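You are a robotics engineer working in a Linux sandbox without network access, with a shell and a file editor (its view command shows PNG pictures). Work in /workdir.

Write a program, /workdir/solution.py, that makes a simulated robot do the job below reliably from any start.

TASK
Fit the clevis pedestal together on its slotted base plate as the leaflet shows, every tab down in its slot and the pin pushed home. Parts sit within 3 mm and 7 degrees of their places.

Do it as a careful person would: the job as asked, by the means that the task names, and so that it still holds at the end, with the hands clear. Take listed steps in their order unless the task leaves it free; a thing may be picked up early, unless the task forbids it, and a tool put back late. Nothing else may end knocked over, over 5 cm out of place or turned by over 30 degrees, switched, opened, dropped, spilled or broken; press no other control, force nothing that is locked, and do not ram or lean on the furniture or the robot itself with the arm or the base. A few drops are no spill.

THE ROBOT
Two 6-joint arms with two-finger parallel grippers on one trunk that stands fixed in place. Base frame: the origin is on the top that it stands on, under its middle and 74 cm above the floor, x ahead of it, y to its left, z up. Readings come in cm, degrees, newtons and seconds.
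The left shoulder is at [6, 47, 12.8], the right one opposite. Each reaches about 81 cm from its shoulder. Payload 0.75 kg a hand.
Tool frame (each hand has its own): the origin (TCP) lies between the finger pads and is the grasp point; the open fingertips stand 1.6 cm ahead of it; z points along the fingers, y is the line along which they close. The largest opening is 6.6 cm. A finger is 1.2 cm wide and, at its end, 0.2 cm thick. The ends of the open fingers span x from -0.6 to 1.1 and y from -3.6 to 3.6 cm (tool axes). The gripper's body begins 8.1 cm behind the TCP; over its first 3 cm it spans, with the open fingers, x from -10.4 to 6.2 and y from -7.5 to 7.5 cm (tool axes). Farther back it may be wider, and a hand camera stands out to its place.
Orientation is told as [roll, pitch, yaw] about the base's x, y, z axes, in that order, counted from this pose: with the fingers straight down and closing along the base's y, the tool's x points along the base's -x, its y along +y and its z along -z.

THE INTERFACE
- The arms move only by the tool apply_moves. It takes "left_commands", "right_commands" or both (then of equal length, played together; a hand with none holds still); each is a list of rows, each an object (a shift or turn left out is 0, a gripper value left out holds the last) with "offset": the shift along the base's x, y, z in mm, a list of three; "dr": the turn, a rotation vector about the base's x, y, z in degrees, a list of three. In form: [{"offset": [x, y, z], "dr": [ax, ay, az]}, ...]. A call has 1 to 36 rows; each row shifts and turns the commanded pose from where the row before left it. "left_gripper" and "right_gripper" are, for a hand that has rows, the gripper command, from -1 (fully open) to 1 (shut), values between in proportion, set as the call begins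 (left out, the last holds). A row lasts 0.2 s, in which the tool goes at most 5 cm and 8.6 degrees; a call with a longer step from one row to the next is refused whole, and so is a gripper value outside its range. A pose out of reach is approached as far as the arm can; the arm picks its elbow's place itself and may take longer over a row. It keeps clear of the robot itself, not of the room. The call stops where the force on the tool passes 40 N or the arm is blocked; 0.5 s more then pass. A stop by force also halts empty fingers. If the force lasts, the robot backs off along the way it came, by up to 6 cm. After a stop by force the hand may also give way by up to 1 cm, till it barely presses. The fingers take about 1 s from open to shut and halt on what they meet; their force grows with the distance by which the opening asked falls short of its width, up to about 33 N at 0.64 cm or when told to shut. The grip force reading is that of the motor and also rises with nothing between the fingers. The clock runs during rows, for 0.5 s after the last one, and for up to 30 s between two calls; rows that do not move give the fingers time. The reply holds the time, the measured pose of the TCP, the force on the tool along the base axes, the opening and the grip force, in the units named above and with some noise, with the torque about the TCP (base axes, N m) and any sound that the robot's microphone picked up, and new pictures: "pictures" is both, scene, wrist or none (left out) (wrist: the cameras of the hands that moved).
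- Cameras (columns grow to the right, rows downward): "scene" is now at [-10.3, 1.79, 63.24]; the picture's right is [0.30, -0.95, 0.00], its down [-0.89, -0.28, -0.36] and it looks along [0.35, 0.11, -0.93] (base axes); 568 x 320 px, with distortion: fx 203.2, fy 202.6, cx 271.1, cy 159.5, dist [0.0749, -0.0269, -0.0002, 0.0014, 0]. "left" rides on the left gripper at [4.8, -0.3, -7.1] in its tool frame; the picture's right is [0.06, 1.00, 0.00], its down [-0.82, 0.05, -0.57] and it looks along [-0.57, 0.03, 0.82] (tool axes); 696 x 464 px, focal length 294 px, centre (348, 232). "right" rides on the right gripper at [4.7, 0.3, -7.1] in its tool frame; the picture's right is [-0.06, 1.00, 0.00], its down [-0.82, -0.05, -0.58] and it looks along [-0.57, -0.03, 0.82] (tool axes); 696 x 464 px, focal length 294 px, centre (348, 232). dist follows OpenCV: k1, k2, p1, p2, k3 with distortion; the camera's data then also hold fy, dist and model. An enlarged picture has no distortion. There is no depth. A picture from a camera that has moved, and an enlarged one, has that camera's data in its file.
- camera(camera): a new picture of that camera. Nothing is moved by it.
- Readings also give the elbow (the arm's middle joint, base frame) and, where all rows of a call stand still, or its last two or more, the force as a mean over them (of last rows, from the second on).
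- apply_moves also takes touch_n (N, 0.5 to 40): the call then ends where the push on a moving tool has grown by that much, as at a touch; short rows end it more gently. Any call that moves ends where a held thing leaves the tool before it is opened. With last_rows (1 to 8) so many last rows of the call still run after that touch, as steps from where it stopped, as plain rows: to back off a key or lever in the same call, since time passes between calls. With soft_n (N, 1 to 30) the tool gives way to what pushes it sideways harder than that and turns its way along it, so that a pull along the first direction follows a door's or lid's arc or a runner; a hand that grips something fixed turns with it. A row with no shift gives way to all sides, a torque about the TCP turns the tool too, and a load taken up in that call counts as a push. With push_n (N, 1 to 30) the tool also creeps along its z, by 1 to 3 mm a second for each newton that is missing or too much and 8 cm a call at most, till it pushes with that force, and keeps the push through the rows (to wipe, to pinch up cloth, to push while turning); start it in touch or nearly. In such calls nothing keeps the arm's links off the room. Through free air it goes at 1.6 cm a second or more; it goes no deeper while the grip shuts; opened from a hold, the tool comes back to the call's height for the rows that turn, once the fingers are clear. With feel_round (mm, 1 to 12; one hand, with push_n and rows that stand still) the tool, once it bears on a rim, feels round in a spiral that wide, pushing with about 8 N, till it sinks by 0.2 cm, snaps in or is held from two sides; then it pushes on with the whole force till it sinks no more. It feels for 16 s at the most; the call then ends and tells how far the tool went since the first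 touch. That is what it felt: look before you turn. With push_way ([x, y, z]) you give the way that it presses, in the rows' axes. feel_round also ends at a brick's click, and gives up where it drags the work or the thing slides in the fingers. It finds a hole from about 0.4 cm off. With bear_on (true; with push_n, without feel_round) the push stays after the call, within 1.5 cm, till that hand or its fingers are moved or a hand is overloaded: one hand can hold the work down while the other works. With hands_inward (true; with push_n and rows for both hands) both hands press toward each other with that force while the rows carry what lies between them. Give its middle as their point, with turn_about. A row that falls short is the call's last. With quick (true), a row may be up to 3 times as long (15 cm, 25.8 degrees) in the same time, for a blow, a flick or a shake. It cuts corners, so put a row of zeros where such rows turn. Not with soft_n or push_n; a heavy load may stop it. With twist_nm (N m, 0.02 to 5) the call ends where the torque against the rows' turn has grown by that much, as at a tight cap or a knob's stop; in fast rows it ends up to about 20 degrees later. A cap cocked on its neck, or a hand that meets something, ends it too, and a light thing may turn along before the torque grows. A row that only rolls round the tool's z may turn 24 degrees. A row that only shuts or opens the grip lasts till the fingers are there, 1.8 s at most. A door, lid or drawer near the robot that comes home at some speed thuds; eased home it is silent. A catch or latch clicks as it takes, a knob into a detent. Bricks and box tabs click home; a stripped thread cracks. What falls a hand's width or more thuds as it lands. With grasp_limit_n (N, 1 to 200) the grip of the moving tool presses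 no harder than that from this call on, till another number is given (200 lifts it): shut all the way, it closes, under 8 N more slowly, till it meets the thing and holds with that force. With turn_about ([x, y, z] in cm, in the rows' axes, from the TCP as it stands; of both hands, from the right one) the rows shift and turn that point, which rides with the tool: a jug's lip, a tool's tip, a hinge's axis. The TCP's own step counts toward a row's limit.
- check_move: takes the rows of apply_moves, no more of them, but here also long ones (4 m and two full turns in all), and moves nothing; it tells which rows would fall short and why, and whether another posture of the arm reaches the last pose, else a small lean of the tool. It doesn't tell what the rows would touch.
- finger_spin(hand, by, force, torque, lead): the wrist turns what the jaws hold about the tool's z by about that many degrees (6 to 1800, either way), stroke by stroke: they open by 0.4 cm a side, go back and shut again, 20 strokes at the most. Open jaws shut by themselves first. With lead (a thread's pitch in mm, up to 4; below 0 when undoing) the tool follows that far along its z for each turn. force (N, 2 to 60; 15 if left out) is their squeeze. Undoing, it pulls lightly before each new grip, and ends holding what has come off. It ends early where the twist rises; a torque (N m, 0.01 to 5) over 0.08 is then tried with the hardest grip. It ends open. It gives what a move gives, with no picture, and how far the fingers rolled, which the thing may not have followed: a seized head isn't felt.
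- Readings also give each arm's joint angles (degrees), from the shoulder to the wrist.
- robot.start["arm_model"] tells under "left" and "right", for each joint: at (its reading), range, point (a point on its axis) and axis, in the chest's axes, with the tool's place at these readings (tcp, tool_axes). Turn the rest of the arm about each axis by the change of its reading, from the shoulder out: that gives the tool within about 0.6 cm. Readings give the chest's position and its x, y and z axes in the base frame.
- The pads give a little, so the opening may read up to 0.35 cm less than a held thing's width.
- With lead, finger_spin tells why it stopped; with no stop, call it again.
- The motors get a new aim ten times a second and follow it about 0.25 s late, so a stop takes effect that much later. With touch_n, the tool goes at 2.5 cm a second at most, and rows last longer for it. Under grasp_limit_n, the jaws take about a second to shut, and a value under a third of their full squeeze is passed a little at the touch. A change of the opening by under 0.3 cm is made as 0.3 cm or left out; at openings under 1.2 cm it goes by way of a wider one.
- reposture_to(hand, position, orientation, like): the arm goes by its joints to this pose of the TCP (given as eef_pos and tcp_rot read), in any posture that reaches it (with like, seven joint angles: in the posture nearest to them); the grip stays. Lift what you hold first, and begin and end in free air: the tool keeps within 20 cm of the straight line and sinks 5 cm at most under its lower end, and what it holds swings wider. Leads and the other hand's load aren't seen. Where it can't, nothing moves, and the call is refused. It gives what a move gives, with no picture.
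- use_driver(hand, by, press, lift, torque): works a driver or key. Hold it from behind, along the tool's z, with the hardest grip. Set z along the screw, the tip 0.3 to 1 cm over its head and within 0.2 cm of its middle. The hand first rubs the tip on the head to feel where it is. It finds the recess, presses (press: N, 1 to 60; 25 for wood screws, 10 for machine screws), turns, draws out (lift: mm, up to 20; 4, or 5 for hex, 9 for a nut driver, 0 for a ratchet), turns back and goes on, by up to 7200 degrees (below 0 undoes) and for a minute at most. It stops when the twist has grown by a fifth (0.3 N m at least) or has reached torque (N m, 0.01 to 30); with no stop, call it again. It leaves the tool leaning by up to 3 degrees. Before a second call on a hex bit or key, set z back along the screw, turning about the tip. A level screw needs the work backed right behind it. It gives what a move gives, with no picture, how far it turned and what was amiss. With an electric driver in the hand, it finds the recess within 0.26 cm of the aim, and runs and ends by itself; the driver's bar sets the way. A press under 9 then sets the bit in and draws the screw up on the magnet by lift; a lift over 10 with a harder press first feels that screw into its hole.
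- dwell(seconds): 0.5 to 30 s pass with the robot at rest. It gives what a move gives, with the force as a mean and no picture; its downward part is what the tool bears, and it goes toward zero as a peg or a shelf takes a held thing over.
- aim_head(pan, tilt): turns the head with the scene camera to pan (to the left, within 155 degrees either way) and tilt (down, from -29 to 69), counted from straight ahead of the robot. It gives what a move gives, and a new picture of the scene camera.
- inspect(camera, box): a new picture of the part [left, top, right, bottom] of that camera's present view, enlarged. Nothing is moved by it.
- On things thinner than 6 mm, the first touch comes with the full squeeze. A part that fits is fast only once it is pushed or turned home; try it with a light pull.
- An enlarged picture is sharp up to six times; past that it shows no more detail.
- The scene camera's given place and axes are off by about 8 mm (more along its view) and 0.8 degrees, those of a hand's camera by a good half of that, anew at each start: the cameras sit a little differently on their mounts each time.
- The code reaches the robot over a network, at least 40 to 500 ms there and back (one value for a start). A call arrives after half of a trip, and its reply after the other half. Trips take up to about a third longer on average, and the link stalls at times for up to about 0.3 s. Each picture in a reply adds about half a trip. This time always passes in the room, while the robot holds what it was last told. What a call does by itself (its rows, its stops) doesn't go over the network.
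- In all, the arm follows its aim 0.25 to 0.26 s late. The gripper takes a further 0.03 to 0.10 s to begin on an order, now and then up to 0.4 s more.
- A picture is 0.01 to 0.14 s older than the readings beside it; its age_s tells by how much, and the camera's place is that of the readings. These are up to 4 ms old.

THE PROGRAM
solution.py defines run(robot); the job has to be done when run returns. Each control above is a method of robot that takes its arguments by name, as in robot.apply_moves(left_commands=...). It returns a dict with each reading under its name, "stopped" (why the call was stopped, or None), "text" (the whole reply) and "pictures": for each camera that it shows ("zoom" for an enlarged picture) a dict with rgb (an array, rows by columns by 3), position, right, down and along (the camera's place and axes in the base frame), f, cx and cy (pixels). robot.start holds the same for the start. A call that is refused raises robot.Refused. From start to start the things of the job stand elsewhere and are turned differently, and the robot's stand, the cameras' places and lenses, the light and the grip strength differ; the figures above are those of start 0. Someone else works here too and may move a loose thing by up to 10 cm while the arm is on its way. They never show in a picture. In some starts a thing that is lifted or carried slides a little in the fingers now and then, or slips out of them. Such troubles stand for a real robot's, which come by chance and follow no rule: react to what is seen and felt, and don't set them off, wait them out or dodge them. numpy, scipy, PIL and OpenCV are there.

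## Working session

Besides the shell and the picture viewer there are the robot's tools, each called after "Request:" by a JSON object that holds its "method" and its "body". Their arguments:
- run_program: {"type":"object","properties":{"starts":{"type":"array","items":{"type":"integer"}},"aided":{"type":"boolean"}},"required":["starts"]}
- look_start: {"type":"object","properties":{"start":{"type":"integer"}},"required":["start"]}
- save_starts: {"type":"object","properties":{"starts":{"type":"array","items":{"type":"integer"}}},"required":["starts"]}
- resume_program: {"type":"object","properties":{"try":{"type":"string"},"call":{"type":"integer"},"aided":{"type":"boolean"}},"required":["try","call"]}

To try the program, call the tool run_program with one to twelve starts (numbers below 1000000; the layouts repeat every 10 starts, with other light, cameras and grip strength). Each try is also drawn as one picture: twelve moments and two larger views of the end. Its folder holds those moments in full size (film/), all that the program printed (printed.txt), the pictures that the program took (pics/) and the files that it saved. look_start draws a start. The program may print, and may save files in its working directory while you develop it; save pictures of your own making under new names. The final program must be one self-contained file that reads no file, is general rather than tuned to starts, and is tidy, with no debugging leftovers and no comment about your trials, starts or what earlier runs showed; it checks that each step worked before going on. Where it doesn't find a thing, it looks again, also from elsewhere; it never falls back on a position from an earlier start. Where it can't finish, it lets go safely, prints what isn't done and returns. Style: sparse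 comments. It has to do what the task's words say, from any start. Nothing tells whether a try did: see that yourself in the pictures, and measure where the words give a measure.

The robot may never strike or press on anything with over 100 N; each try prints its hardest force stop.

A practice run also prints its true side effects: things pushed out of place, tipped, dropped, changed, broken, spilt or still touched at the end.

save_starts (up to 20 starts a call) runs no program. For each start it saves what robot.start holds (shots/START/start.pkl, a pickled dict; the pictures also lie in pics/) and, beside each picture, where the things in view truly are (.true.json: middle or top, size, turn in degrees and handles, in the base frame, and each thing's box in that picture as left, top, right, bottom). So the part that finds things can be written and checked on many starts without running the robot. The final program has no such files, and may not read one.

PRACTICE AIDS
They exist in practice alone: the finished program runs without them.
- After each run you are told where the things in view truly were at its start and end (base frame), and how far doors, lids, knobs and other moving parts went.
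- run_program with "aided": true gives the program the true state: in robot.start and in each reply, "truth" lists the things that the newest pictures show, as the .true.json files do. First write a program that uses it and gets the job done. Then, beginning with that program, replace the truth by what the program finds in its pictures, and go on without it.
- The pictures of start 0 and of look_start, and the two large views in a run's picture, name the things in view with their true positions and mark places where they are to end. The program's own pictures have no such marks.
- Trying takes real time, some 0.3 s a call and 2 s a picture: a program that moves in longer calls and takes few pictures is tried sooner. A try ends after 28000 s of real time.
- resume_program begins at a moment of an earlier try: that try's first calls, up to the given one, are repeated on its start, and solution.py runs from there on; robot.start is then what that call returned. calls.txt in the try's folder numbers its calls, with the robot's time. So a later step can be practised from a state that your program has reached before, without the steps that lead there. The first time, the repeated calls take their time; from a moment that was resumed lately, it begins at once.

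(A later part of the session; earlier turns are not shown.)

View /workdir/pics/m.png

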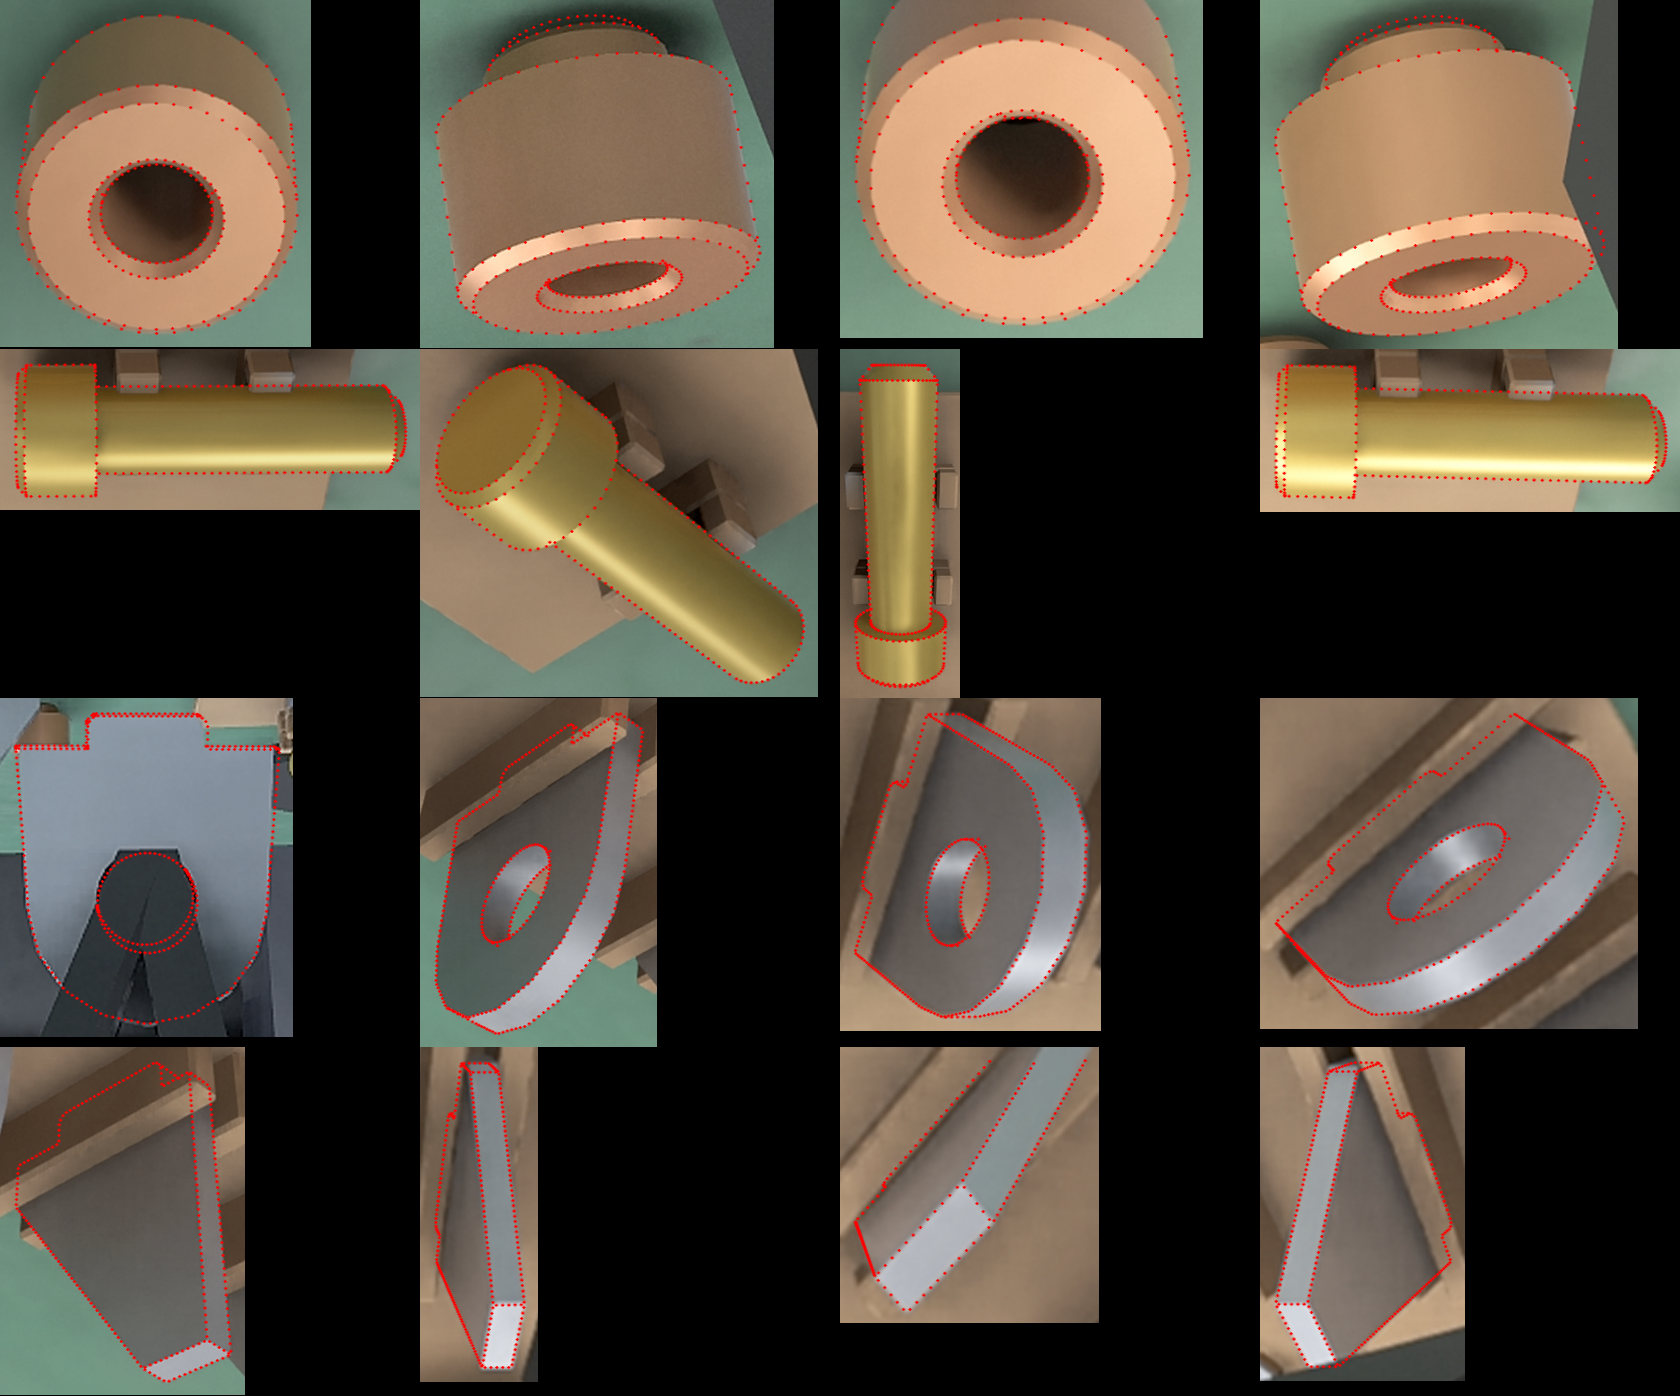

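```bash
cd /workdir && ls -la . src dev runs && cat src/a_geom.py src/b_shape.py
```

```text
.:
total 52
drwxr-xr-x  8 agent agent 4096 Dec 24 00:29 .
drwxr-xr-x 22 root  root  4096 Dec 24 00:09 ..
drwxr-xr-x  2 agent agent 4096 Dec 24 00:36 dev
-rw-r--r--  1 agent agent  526 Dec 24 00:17 leaf.py
-rw-r--r--  1 agent agent  579 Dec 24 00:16 mont.py
drwxr-xr-x  2 agent agent 4096 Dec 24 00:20 pics
drwxr-xr-x  9 agent agent 4096 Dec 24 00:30 runs
drwxr-xr-x 22 agent agent 4096 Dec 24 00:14 shots
-rw-r--r--  1 agent agent 6136 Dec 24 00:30 solution.py
drwxr-xr-x  2 agent agent 4096 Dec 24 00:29 src
drwxr-xr-x  3 agent agent 4096 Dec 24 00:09 start0

dev:
total 102132
drwxr-xr-x 2 agent agent     4096 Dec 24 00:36 .
drwxr-xr-x 8 agent agent     4096 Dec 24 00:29 ..
-rw-r--r-- 1 agent agent      673 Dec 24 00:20 an1.py
-rw-r--r-- 1 agent agent  5257586 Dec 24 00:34 cal.pkl
-rw-r--r-- 1 agent agent     1046 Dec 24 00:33 cal1.py
-rw-r--r-- 1 agent agent     1574 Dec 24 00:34 cal2.py
-rw-r--r-- 1 agent agent 99249765 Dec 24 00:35 calviews.pkl
-rw-r--r-- 1 agent agent     1726 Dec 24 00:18 exp_base.py
-rw-r--r-- 1 agent agent     1537 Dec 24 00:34 fing.py
-rw-r--r-- 1 agent agent     1453 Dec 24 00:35 fing2.py
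-rw-r--r-- 1 agent agent      863 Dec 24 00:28 g.py
-rw-r--r-- 1 agent agent     3188 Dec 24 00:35 geo1.py
-rw-r--r-- 1 agent agent     3983 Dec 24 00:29 geo2.py
-rw-r--r-- 1 agent agent     1413 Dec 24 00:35 geo3.py
-rw-r--r-- 1 agent agent     2255 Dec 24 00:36 geo4.py
-rw-r--r-- 1 agent agent     1299 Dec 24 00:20 kin.py
-rw-r--r-- 1 agent agent     1000 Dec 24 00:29 lib.py
-rw-r--r-- 1 agent agent      538 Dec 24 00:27 lp.py
-rw-r--r-- 1 agent agent      830 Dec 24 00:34 mounts.pkl
-rw-r--r-- 1 agent agent      917 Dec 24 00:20 plot.py

runs:
total 36
drwxr-xr-x 9 agent agent 4096 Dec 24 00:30 .
drwxr-xr-x 8 agent agent 4096 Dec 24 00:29 ..
drwxr-xr-x 3 agent agent 4096 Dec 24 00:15 002_start1
drwxr-xr-x 4 agent agent 4096 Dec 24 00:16 003_start1
drwxr-xr-x 4 agent agent 4096 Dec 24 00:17 004_start1
drwxr-xr-x 4 agent agent 4096 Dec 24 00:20 005_start8
drwxr-xr-x 4 agent agent 4096 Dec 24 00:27 006_start8
drwxr-xr-x 4 agent agent 4096 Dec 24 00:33 007_start4
drwxr-xr-x 4 agent agent 4096 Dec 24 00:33 007_start6

src:
total 32
drwxr-xr-x 2 agent agent  4096 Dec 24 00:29 .
drwxr-xr-x 8 agent agent  4096 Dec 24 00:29 ..
-rw-r--r-- 1 agent agent  1876 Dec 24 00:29 a_geom.py
-rw-r--r-- 1 agent agent  7718 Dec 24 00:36 b_shape.py
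-rw-r--r-- 1 agent agent 10403 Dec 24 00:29 d_vision.py
"""Fits the clevis pedestal together: edge models track the parts, one hand sets them, the other watches.

Lengths are in mm and angles in radians; poses are 4x4 matrices in the base frame.
"""
import cv2
import numpy as np
from scipy.spatial import ConvexHull
from scipy.spatial.transform import Rotation

DEG = np.pi / 180
X, Y, Z = np.eye(3)


# ---------------------------------------------------------------- geometry

def rot(w):
    return cv2.Rodrigues(np.asarray(w, float))[0]


def rotvec(R):
    return Rotation.from_matrix(R[:3, :3]).as_rotvec()


def pose(p=(0, 0, 0), R=None):
    T = np.eye(4)
    T[:3, 3] = p
    if R is not None:
        T[:3, :3] = R
    return T


def level(x, y, z, yaw=0.0):
    return pose((x, y, z), rot(Z * yaw))


def inv(T):
    return pose(-T[:3, :3].T @ T[:3, 3], T[:3, :3].T)


def carry(T, p):
    return np.asarray(p, float) @ T[:3, :3].T + T[:3, 3]


def shifted(T, d):
    return pose(T[:3, 3] + d, T[:3, :3])


def motion(twist, pivot):
    """The rigid motion that turns by twist[3:] about the pivot and shifts by twist[:3]."""
    R = rot(twist[3:])
    return pose(pivot + twist[:3] - R @ pivot, R)


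def gap(A, B):
    """Shift and turn that lead from pose B to pose A."""
    return np.r_[A[:3, 3] - B[:3, 3], rotvec(A[:3, :3] @ B[:3, :3].T)]


def yaw_of(T):
    return np.arctan2(T[1, 0], T[0, 0])


def wrap(a, period=2 * np.pi):
    return (a + period / 2) % period - period / 2


def norm(v):
    return float(np.linalg.norm(v))


def unit(v):
    return v / (np.linalg.norm(v, axis=-1, keepdims=True) + 1e-12)


def spread(mm, degrees, axes=None):
    """Square root of a pose covariance with these deviations along and about the axes."""
    R = np.eye(3) if axes is None else axes[:3, :3]
    sigma = np.r_[np.ones(3) * mm, np.ones(3) * degrees * DEG]
    return (np.kron(np.eye(2), R) * sigma)[:, sigma > 0]


# ---------------------------------------------------------------- shapes

FLAT = np.eye(3)
UPRIGHT = np.array([X, Z, -Y]).T
LENGTHWISE = np.array([Y, Z, X]).T


def pieces(length, step):
    n = max(1, round(length / step))
    return [((i + 0.5) / n, length / n) for i in range(n)]


class Section:
    """A solid that is given by a plane outline with holes."""
    CELL = 0.2

    def __init__(self, loops, axes, step):
        self.loops = []
        for k, loop in enumerate(np.array(loop, float) for loop in loops):
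            area = cv2.contourArea(loop.astype(np.float32), oriented=True)
            self.loops.append(loop if (area > 0) == (k == 0) else loop[::-1])
        self.axes, self.step, self.corner = axes, step, self.loops[0].min(0) - self.CELL
        mask = np.zeros(np.ceil(np.ptp(self.loops[0], axis=0) / self.CELL).astype(int)[::-1] + 3, np.uint8)
        for k, loop in enumerate(self.loops):
            corners = np.round((loop - self.corner) / self.CELL * 16).astype(np.int32)
            cv2.fillPoly(mask, [corners], int(k == 0), shift=4)
        self.solid = cv2.erode(mask, np.ones((3, 3), np.uint8), iterations=2).astype(bool)

    def corners(self):
        """Each corner with the side after it and the direction of the side before it."""
        for loop in self.loops:
            sides = np.roll(loop, -1, 0) - loop
            yield from zip(loop, sides, unit(np.roll(sides, 1, 0)))

    def edges(self):
        """Rows of point, tangent, both faces' normals, length and kind (0 convex, 1 concave, 2 smooth)."""
        rows = np.array(list(self.rows()))
        rows[:, :12] = (rows[:, :12].reshape(-1, 4, 3) @ self.axes.T).reshape(-1, 12)
        return rows

    def hides(self, eye, points):
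        eye = eye @ self.axes
        ray = points @ self.axes - eye
        ray[np.abs(ray) < 1e-9] = 1e-9
        a, b = (self.low + 0.2 - eye) / ray, (self.high - 0.2 - eye) / ray
        near = np.maximum(np.minimum(a, b).max(1), 0)
        far = np.minimum(np.maximum(a, b).min(1), 1 - 0.5 / np.linalg.norm(ray, axis=1))
        hidden = near < far
        if hidden.any():
            t = near[hidden, None] + (far - near)[hidden, None] * np.linspace(0, 1, 20)
            cell = (self.flatten(eye + t[..., None] * ray[hidden, None]) - self.corner) / self.CELL + 0.5
            cell = cell.astype(int).clip(0, np.array(self.solid.shape[::-1]) - 1)
            hidden[hidden] = self.solid[cell[..., 1], cell[..., 0]].any(1)
        return hidden


class Prism(Section):
    """The outline drawn out from w0 to w1 along the third axis."""

    def __init__(self, loops, w0, w1, axes=FLAT, step=1.5):
        super().__init__(loops, axes, step)
        self.low, self.high = np.r_[self.loops[0].min(0), w0], np.r_[self.loops[0].max(0), w1]

    def flatten(self, p):
        return p[..., :2]

    def rows(self):
        w0, w1 = self.low[2], self.high[2]
        for a, side, s in self.corners():
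            t = unit(side)
            for part, length in pieces(norm(side), self.step):
                for w, up in ((w0, -1), (w1, 1)):
                    yield [*(a + side * part), w, *t, 0, 0, 0, up, t[1], -t[0], 0, length, 0]
            kind = 2 if s @ t > np.cos(32 * DEG) else int(s[0] * t[1] < s[1] * t[0])
            for part, length in pieces(w1 - w0, self.step):
                yield [*a, w0 + (w1 - w0) * part, 0, 0, 1, s[1], -s[0], 0, t[1], -t[0], 0, length, kind]


class Lathe(Section):
    """An outline of radius and height, spun about the third axis."""

    def __init__(self, profile, axes=FLAT, step=1.5):
        super().__init__([profile], axes, step)
        (_, w0), (r, w1) = self.loops[0].min(0), self.loops[0].max(0)
        self.low, self.high = np.array([-r, -r, w0]), np.array([r, r, w1])

    def flatten(self, p):
        return np.stack([np.hypot(p[..., 0], p[..., 1]), p[..., 2]], -1)

    def rows(self):
        def spun(r, w, angle):
            return r * np.cos(angle), r * np.sin(angle), w

        half = np.pi / 48
        for a, side, s in self.corners():
            t = unit(side)
            for angle in np.arange(48) * 2 * half:
                if a[0] > 0:
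                    yield [*spun(*a, angle), *spun(1, 0, angle + np.pi / 2), *spun(s[1], -s[0], angle),
                           *spun(t[1], -t[0], angle), 2 * half * a[0], int(s[0] * t[1] < s[1] * t[0])]
                for part, length in pieces(norm(side), self.step) if side[1] else ():
                    yield [*spun(*(a + side * part), angle), *spun(*t, angle), *spun(t[1], -t[0], angle - half),
                           *spun(t[1], -t[0], angle + half), length, 2]


class Hull:
    """A convex body that only hides what lies behind it."""

    def __init__(self, corners, margin=0.0):
        planes = np.unique(ConvexHull(corners).equations.round(5), axis=0)
        self.normals, self.offsets = planes[:, :3], planes[:, 3] - margin

    def edges(self):
        return np.zeros((0, 14))

    def hides(self, eye, points):
        rate = (points - eye) @ self.normals.T
        rate[np.abs(rate) < 1e-9] = 1e-9
        t = -(self.normals @ eye + self.offsets) / rate
        return np.where(rate < 0, t, 0).max(1) < np.where(rate > 0, t, 1).min(1).clip(None, 1)


class Wire:
    """A line that shows from every side and hides nothing."""

    def __init__(self, corners, step=1.5):
        self.corners, self.step = np.array(corners, float), step

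    def edges(self):
        return np.array([[*(a + (b - a) * part), *unit(b - a), *Z, *-Z, length, 0]
                         for a, b in zip(self.corners, self.corners[1:])
                         for part, length in pieces(norm(b - a), self.step)])

    def hides(self, eye, points):
        return np.zeros(len(points), bool)


class Shape:
    def __init__(self, *solids):
        self.solids = solids
        self.rows = np.vstack([solid.edges() for solid in solids])

    def outline(self, eye):
        """Points, tangents and lengths of the edges that are turned toward the eye."""
        rows = self.rows
        to_eye = eye - rows[:, :3]
        a, b = (to_eye * rows[:, 6:9]).sum(1) > 0, (to_eye * rows[:, 9:12]).sum(1) > 0
        rows = rows[np.choose(rows[:, 13].astype(int), [a | b, a & b, a ^ b])]
        return rows[:, :3], rows[:, 3:6], rows[:, 12]


class Body:
    def __init__(self, shape, T, name=''):
        self.shape, self.T, self.name = shape, T, name

    @property
    def at(self):
        return self.T[:3, 3]

    def hides(self, eye, points):
        back = inv(self.T)
        eye, points = carry(back, eye), carry(back, points)
        return np.any([solid.hides(eye, points) for solid in self.shape.solids], axis=0)


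def arc(x, y, rx, ry, start, end, n):
    a = np.linspace(start, end, n) * DEG
    return list(zip(x + rx * np.cos(a), y + ry * np.sin(a)))


def circle(x, y, r, n=32):
    return arc(x, y, r, r, 0, 360, n + 1)[:-1]


def box(x, y, w, h):
    return [(x - w / 2, y - h / 2), (x + w / 2, y - h / 2), (x + w / 2, y + h / 2), (x - w / 2, y + h / 2)]


def rounded(w, h, r):
    corners = [(1, 1), (-1, 1), (-1, -1), (1, -1)]
    return [p for k, (i, j) in enumerate(corners)
            for p in arc(i * (w / 2 - r), j * (h / 2 - r), r, r, 90 * k, 90 * k + 90, 5)]


def tab(x, width, z, reach, chamfer=1.2):
    """Outline of a tab on the edge at z, from left to right."""
    a, b, c = x - width / 2, x + width / 2, z + reach - np.sign(reach) * chamfer
    return [(a, z), (a, c), (a + chamfer, z + reach), (b - chamfer, z + reach), (b, c), (b, z)]


def notch(x, width, z, end, lead=2.0):
    a, b, c = x - width / 2, x + width / 2, z + np.sign(end - z) * lead
    return [(a - lead, z), (a, c), (a, end), (b, end), (b, c), (b + lead, z)]
```

```bash
cd /workdir && cat src/d_vision.py && cat dev/lib.py dev/kin.py dev/exp_base.py dev/lp.py
```

```text
# ---------------------------------------------------------------- seeing

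BINS = 8


class View:
    """A picture, its camera and its edges."""

    def __init__(self, picture):
        self.rgb = np.ascontiguousarray(picture['rgb'])
        self.f, self.centre = picture['f'], np.array([picture['cx'], picture['cy']]) - 0.5
        axes = np.array([picture['right'], picture['down'], picture['along']]).T
        self.told = pose(np.array(picture['position']) * 10, Rotation.from_matrix(axes).as_matrix())
        self.T = self.told.copy()
        self.size = np.array(self.rgb.shape[1::-1])
        tone = cv2.GaussianBlur(self.rgb.astype(np.float32), (0, 0), 0.7)
        self.gx = cv2.Scharr(tone, cv2.CV_32F, 1, 0, scale=1 / 32)
        self.gy = cv2.Scharr(tone, cv2.CV_32F, 0, 1, scale=1 / 32)
        light = cv2.blur(cv2.cvtColor(tone, cv2.COLOR_RGB2GRAY), (5, 5)) + 60
        grain = np.median(np.linalg.norm(self.gx[::3, ::3], axis=2) / light[::3, ::3])
        self.faint = light * np.float32(max(0.007, 2.5 * grain))
        self._distances = None

    @property
    def eye(self):
        return self.T[:3, 3]

    def project(self, points):
        p = carry(inv(self.T), points)
        return p[..., :2] / np.maximum(p[..., 2:], 1) * self.f + self.centre

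    def on_plane(self, pixel, z):
        pixel = np.asarray(pixel, float)
        ray = np.concatenate([(pixel - self.centre) / self.f, np.ones_like(pixel[..., :1])], -1) @ self.T[:3, :3].T
        return self.eye + ray * (z - self.eye[2]) / ray[..., 2:]

    def distances(self):
        """For each direction of edge, every pixel's distance to the nearest such edge."""
        if self._distances is None:
            add = np.ones((1, 3), np.float32)
            xx, yy, xy = (cv2.transform(a * b, add) for a, b in
                          ((self.gx, self.gx), (self.gy, self.gy), (self.gx, self.gy)))
            angle = 0.5 * np.arctan2(2 * xy, xx - yy)
            strength = np.sqrt(np.hypot(xx - yy, 2 * xy)) * (100 / self.faint)
            edge = cv2.Canny((strength * np.cos(angle)).astype(np.int16), (strength * np.sin(angle)).astype(np.int16),
                             90, 170, L2gradient=True) > 0
            rows, cols = np.nonzero(edge)
            maps = []
            for k in range(BINS):
                alike = np.abs(wrap(angle[rows, cols] - k * np.pi / BINS, np.pi)) < 0.9 * np.pi / BINS
                clear = np.ones(edge.shape, np.uint8)
                clear[rows[alike], cols[alike]] = 0
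                maps.append(cv2.distanceTransform(clear, cv2.DIST_L2, 3))
            self._distances = np.minimum(np.array(maps), 99)
        return self._distances

    def crossings(self, pixels, normals, reach, count=3):
        """Offsets and weights of the clearest edges along each normal."""
        steps = np.arange(-reach - 1, reach + 1.5, 0.5)
        along = normals[:, ::-1] * [-1, 1]
        grid = (pixels[:, None, None] + along[:, None, None] * np.array([-1.0, 0, 1])[:, None, None]
                + normals[:, None, None] * steps[:, None]).astype(np.float32).reshape(len(pixels), -1, 2)
        gx, gy = (cv2.remap(g, grid, None, cv2.INTER_CUBIC).reshape(len(pixels), 3, -1, 3).mean(1)
                  for g in (self.gx, self.gy))
        nx, ny = normals[:, 0, None, None], normals[:, 1, None, None]
        across = np.linalg.norm(gx * nx + gy * ny, axis=2)
        askew = np.linalg.norm(gx * ny - gy * nx, axis=2)[:, 1:-1]
        a, b, c = across[:, :-2], across[:, 1:-1], across[:, 2:]
        nearby = cv2.dilate(across, np.ones((1, 13), np.uint8))[:, 1:-1]
        height = np.where((b > a) & (b >= c) & (b > 1.5 * askew) & (b > 0.3 * nearby), b, 0)
        offset = steps[1:-1] + 0.25 * (a - c) / np.minimum(a - 2 * b + c, -1e-9) * (height > 0)
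        best = np.argsort(-height, axis=1)[:, :count]
        u, v = pixels.clip(0, self.size - 1).astype(int).T
        height = (np.take_along_axis(height, best, 1) / self.faint[v, u, None]) ** 3
        return np.take_along_axis(offset, best, 1), height / (height + 1)


class Trace:
    """The visible edge points of some bodies in one view, and how they move with the bodies."""

    def __init__(self, view, bodies, others, limit=900):
        self.view = view
        parts = []
        for body in bodies:
            p, t, length = body.shape.outline(carry(inv(body.T), view.eye))
            parts.append(np.c_[carry(body.T, p), t @ body.T[:3, :3].T, length])
        rows = np.vstack(parts)
        pixels = view.project(rows[:, :3])
        ahead = (rows[:, :3] - view.eye) @ view.T[:3, 2] > 15
        rows = rows[ahead & (pixels > 4).all(1) & (pixels < view.size - 5).all(1)]
        for body in list(bodies) + list(others):
            if len(rows):
                rows = rows[~body.hides(view.eye, rows[:, :3])]
        if len(rows) > limit:
            rows = rows[np.random.default_rng(0).choice(len(rows), limit, replace=False)]
        self.points, self.tangents, self.lengths = rows[:, :3], rows[:, 3:6], rows[:, 6]

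    def place(self, move, pivot):
        """Pixels, normals, weights and the pixels' derivatives by a twist about the pivot."""
        view = self.view
        points = carry(move, self.points)
        R = view.T[:3, :3]
        p = (points - view.eye) @ R
        depth = np.maximum(p[:, 2:], 5)
        flat = p[:, :2] / depth
        shift = (R.T[None, :2] - flat[:, :, None] * R[:, 2]) * (view.f / depth)[:, :, None]
        along = np.einsum('nij,nj->ni', shift, self.tangents @ move[:3, :3].T)
        weights = np.minimum(np.linalg.norm(along, axis=1) * self.lengths / 4, 1)
        rates = np.concatenate([shift, np.cross((points - pivot)[:, None], shift)], axis=2)
        return flat * view.f + view.centre, unit(along)[:, ::-1] * [1, -1], weights, rates


class Fit:
    """A motion that lays models on their pictures: its share of matched edge, amount and covariance."""

    def __init__(self, move, z, share=0.0, amount=0.0, score=-1e9, cov=None, shares=()):
        self.move, self.z, self.share, self.amount = move, z, share, amount
        self.score, self.cov, self.shares = score, cov, shares


def guesses(traces, S, pivot, count, rounds=5, crowd=1200):
    """Distinct promising motions, by annealed sampling on the edge distance maps."""
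    rng = np.random.default_rng(1)
    data = []
    for trace in traces:
        pixels, normals, weights, rates = trace.place(np.eye(4), pivot)
        pick = rng.permutation(len(pixels))[:200]
        bins = np.round(np.arctan2(normals[pick, 1], normals[pick, 0]) * BINS / np.pi).astype(int) % BINS
        data.append((trace.view, pixels[pick].astype(np.float32), (rates[pick] @ S).astype(np.float32), bins,
                     (weights[pick] * len(pixels) / len(pick)).astype(np.float32)))
    total = sum(d[4].sum() for d in data)
    metric = sum(np.einsum('nik,nil,n->kl', d[2], d[2], d[4]) for d in data) / total
    gains, ways = np.linalg.eigh(metric)
    gains = np.sqrt(np.maximum(gains, 1e-9))

    def cost(z, cap):
        value = 0.004 * (z ** 2).sum(1)
        for view, pixels, rates, bins, weights in data:
            u, v = ((pixels[:, k] + z.astype(np.float32) @ rates[:, k].T + 0.5).clip(0, view.size[k] - 1)
                    .astype(np.int32) for k in (0, 1))
            found = view.distances().ravel()[(bins * view.size[1] + v) * view.size[0] + u]
            value += np.minimum(found, cap) @ weights / (cap * total)
        return value

    z = rng.normal(size=(2 * crowd, S.shape[1])) * 1.2
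    z[0] = 0
    for k, cap in enumerate(np.geomspace(np.clip(0.7 * gains.max(), 3, 14), 2.5, rounds)):
        z = z[np.argsort(cost(z, cap))[:400]]
        seen, kept = z @ ways * gains, []
        free = np.ones(len(z), bool)
        while free.any() and len(kept) < (count if k == rounds - 1 else 24):
            kept.append(int(free.argmax()))
            free &= np.linalg.norm(seen - seen[kept[-1]], axis=1) > 0.6 * cap
        z = z[kept]
        if k < rounds - 1:
            noise = rng.normal(size=(crowd, len(gains))) * np.minimum(0.25 * cap / gains, 0.6) @ ways.T
            z = np.vstack([z, z[(len(z) * rng.random(crowd) ** 1.5).astype(int)] + noise])
    return list(z)


def polish(traces, S, pivot, z):
    """Robust least squares on the edges near the guess z."""
    for reach, widths in ((5, (2.2, 1.6, 1.2)), (3, (1.0, 0.8, 0.7, 0.6))):
        rates, offsets, strengths, weights = [], [], [], []
        for trace in traces:
            pixels, normals, w, rate = trace.place(motion(S @ z, pivot), pivot + (S @ z)[:3])
            found = trace.view.crossings(pixels, normals, reach)
            rates.append(np.einsum('ni,nij->nj', normals, rate) @ S)
            offsets.append(found[0])
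            strengths.append(found[1])
            weights.append(w)
        ends = np.cumsum([len(w) for w in weights])[:-1]
        rates, offsets, strengths, weights = map(np.concatenate, (rates, offsets, strengths, weights))
        step = np.zeros_like(z)
        for width in widths:
            near = strengths * np.exp(-0.5 * ((offsets - (rates @ step)[:, None]) / width) ** 2)
            belief = near / (near.sum(1, keepdims=True) + 0.2) * weights[:, None] * 0.4 / width ** 2
            info = rates.T @ (rates * belief.sum(1)[:, None]) + np.eye(len(z))
            step = np.linalg.solve(info, rates.T @ (belief * offsets).sum(1) - z)
        z = z + step
    match = weights * (strengths * np.exp(-0.5 * ((offsets - (rates @ step)[:, None]) / 0.9) ** 2)).max(1)
    shares = [m.sum() / w.sum() for m, w in zip(np.split(match, ends), np.split(weights, ends))]
    return Fit(motion(S @ z, pivot), z, match.sum() / weights.sum(), match.sum(),
               match.sum() - 0.7 * z @ z, S @ np.linalg.inv(info) @ S.T, shares)


def fit(views, bodies, others, S, pivot=None, tries=4, **search):
    """The motion of the bodies, within the spread S, that suits all views best."""
    pivot = bodies[0].at.copy() if pivot is None else pivot
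    others = [body for body in others if body not in bodies]
    traces = [t for t in (Trace(view, bodies, others) for view in views) if len(t.points) > 5]
    zero = np.zeros(S.shape[1])
    if not traces:
        return Fit(np.eye(4), zero, cov=S @ S.T)
    starts = [zero] + (guesses(traces, S, pivot, tries, **search) if tries else [])
    return max((polish(traces, S, pivot, z) for z in starts), key=lambda found: found.score)


import glob
_src=''.join(open(f).read() for f in sorted(glob.glob('/workdir/src/[a-y]_*.py')))
open('/tmp/_lib.py','w').write(_src)
exec(compile(_src,'/tmp/_lib.py','exec'))
import sys,pickle,time,json
sys.path.insert(0,'/workdir')
from mont import mont
np.set_printoptions(suppress=True,precision=2,linewidth=200)
def draw(view,bodies,others=(),s=2,crop=None,gamma=0.75):
    im=cv2.resize((255*(view.rgb/255.)**gamma).astype(np.uint8),None,fx=s,fy=s,interpolation=cv2.INTER_CUBIC); allp=[]
    for k,b in enumerate(bodies):
        t=Trace(view,[b],[o for o in list(bodies)+list(others) if o is not b],limit=5000)
        for p in view.project(t.points):
            q=(p+.5)*s-.5; allp.append(q); cv2.circle(im,tuple((q*16).round().astype(int)),14,[(255,0,0),(255,255,0),(0,255,255),(255,0,255)][k%4],-1,cv2.LINE_AA,4)
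    if crop and allp:
        a=np.maximum(np.min(allp,0)-crop,0).astype(int);b=(np.max(allp,0)+crop).astype(int); im=im[a[1]:b[1],a[0]:b[0]]
    return np.ascontiguousarray(im)
import numpy as np
from scipy.spatial.transform import Rotation as Rot
J6=[0,1,3,4,5,6]
def rodr(w):
    a=np.linalg.norm(w)
    if a<1e-12: return np.eye(3)
    k=w/a;K=np.array([[0,-k[2],k[1]],[k[2],0,-k[0]],[-k[1],k[0],0]]);return np.eye(3)+np.sin(a)*K+(1-np.cos(a))*K@K
class Kin:
    def __init__(s,start,h):
        m=start['arm_model'][h]; c=np.array([0,0,128.])
        s.at=np.radians(np.array(m['at'])[J6]); s.ax=np.array(m['axis'])[J6]; s.ax/=np.linalg.norm(s.ax,axis=1)[:,None]
        s.pt=np.array(m['point'])[J6]*10+c
        s.T0=np.eye(4); s.T0[:3,:3]=Rot.from_matrix(np.array(m['tool_axes']).T).as_matrix(); s.T0[:3,3]=np.array(m['tcp'])*10+c
    def fk(s,q):
        T=np.eye(4);A=[];P=[]
        for a,p,d in zip(s.ax,s.pt,q-s.at):
            A.append(T[:3,:3]@a);P.append(T[:3,:3]@p+T[:3,3])
            E=np.eye(4);E[:3,:3]=rodr(a*d);E[:3,3]=p-E[:3,:3]@p;T=T@E
        T=T@s.T0;A=np.array(A);P=np.array(P)
        return T,np.vstack([np.cross(A,T[:3,3]-P).T,A.T])
    def ik(s,T,q):
        q=q.copy()
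        for i in range(30):
            F,J=s.fk(q); e=np.r_[T[:3,3]-F[:3,3],Rot.from_matrix(T[:3,:3]@F[:3,:3].T).as_rotvec()]
            d=np.linalg.solve(J,e); q+=d*min(1,0.3/abs(d).max()) if abs(d).max()>0 else 0
            if abs(d).max()<1e-7: break
        return q
import numpy as np, pickle, time, os
from scipy.spatial.transform import Rotation as Rot
R0=np.diag([-1.,1,-1])
def pose_of(r,h):
    T=np.eye(4); T[:3,:3]=Rot.from_euler('xyz',r[h+'_tcp_rot'],degrees=True).as_matrix()@R0; T[:3,3]=np.array(r[h+'_eef_pos'])*10; return T
def mk(p,rpy):
    T=np.eye(4); T[:3,:3]=Rot.from_euler('xyz',rpy,degrees=True).as_matrix()@R0; T[:3,3]=p; return T
class X:
    def __init__(s,robot):
        s.robot=robot; s.r=robot.start; s.cmd={h:pose_of(s.r,h) for h in('left','right')}; s.log=[('start',dict(s.cmd),s.r)]
    def go(s,h,T,tag='',grip=None,step=25,astep=7,hold=0,**kw):
        C=s.cmd[h]; d=T[:3,3]-C[:3,3]; w=Rot.from_matrix(T[:3,:3]@C[:3,:3].T).as_rotvec(degrees=True)
        n=int(max(1,np.ceil(np.linalg.norm(d)/step),np.ceil(np.linalg.norm(w)/astep)))
        rows=[{'offset':list(d/n),'dr':list(w/n)}]*n+[{'offset':[0,0,0]}]*hold
        if grip is not None: kw[h+'_gripper']=grip
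        for i in range(0,len(rows),36):
            s.r=s.robot.apply_moves(**{h+'_commands':rows[i:i+36]},**kw)
        s.cmd[h]=T.copy(); s.show(h,tag)
    def show(s,h,tag):
        T=s.cmd[h];M=pose_of(s.r,h); s.log.append((tag,dict(s.cmd),s.r))
        print(tag,h,s.r['clock'],'cmd',T[:3,3].round(1),'meas',M[:3,3].round(1),'err',(M[:3,3]-T[:3,3]).round(1),Rot.from_matrix(M[:3,:3]@T[:3,:3].T).as_rotvec(degrees=True).round(1),'F',s.r[h+'_wrist_force'],s.r[h+'_width'],s.r['stopped'])
    def by(s,h,d,**kw):
        T=s.cmd[h].copy(); T[:3,3]+=d; s.go(h,T,**kw)
    def pic(s,cam,tag,box=None):
        r=s.robot.inspect(camera=cam,box=box) if box else s.robot.camera(camera=cam)
        s.log.append((tag,dict(s.cmd),r)); return r
    def save(s): pickle.dump(s.log,open('log.pkl','wb'))
import pickle,sys
sys.path.insert(0,'/workdir')
from mont import mont
def pics(run):
    L=pickle.load(open(f'/workdir/runs/{run}/log.pkl','rb')); o={}; last=None
    for tag,cmd,r in L:
        if 'clock' in r: last=r
        for c,p in r['pictures'].items():
            if tag!='start': o[tag]=dict(p,read=last)
    return o
if __name__=='__main__':
    o=pics(sys.argv[1]); ks=[k for k in o if any(s in k for s in sys.argv[4:])]; print(ks)
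    mont([o[k]['rgb'] for k in ks],'/workdir/pics/m.png',int(sys.argv[2]),float(sys.argv[3]))
```

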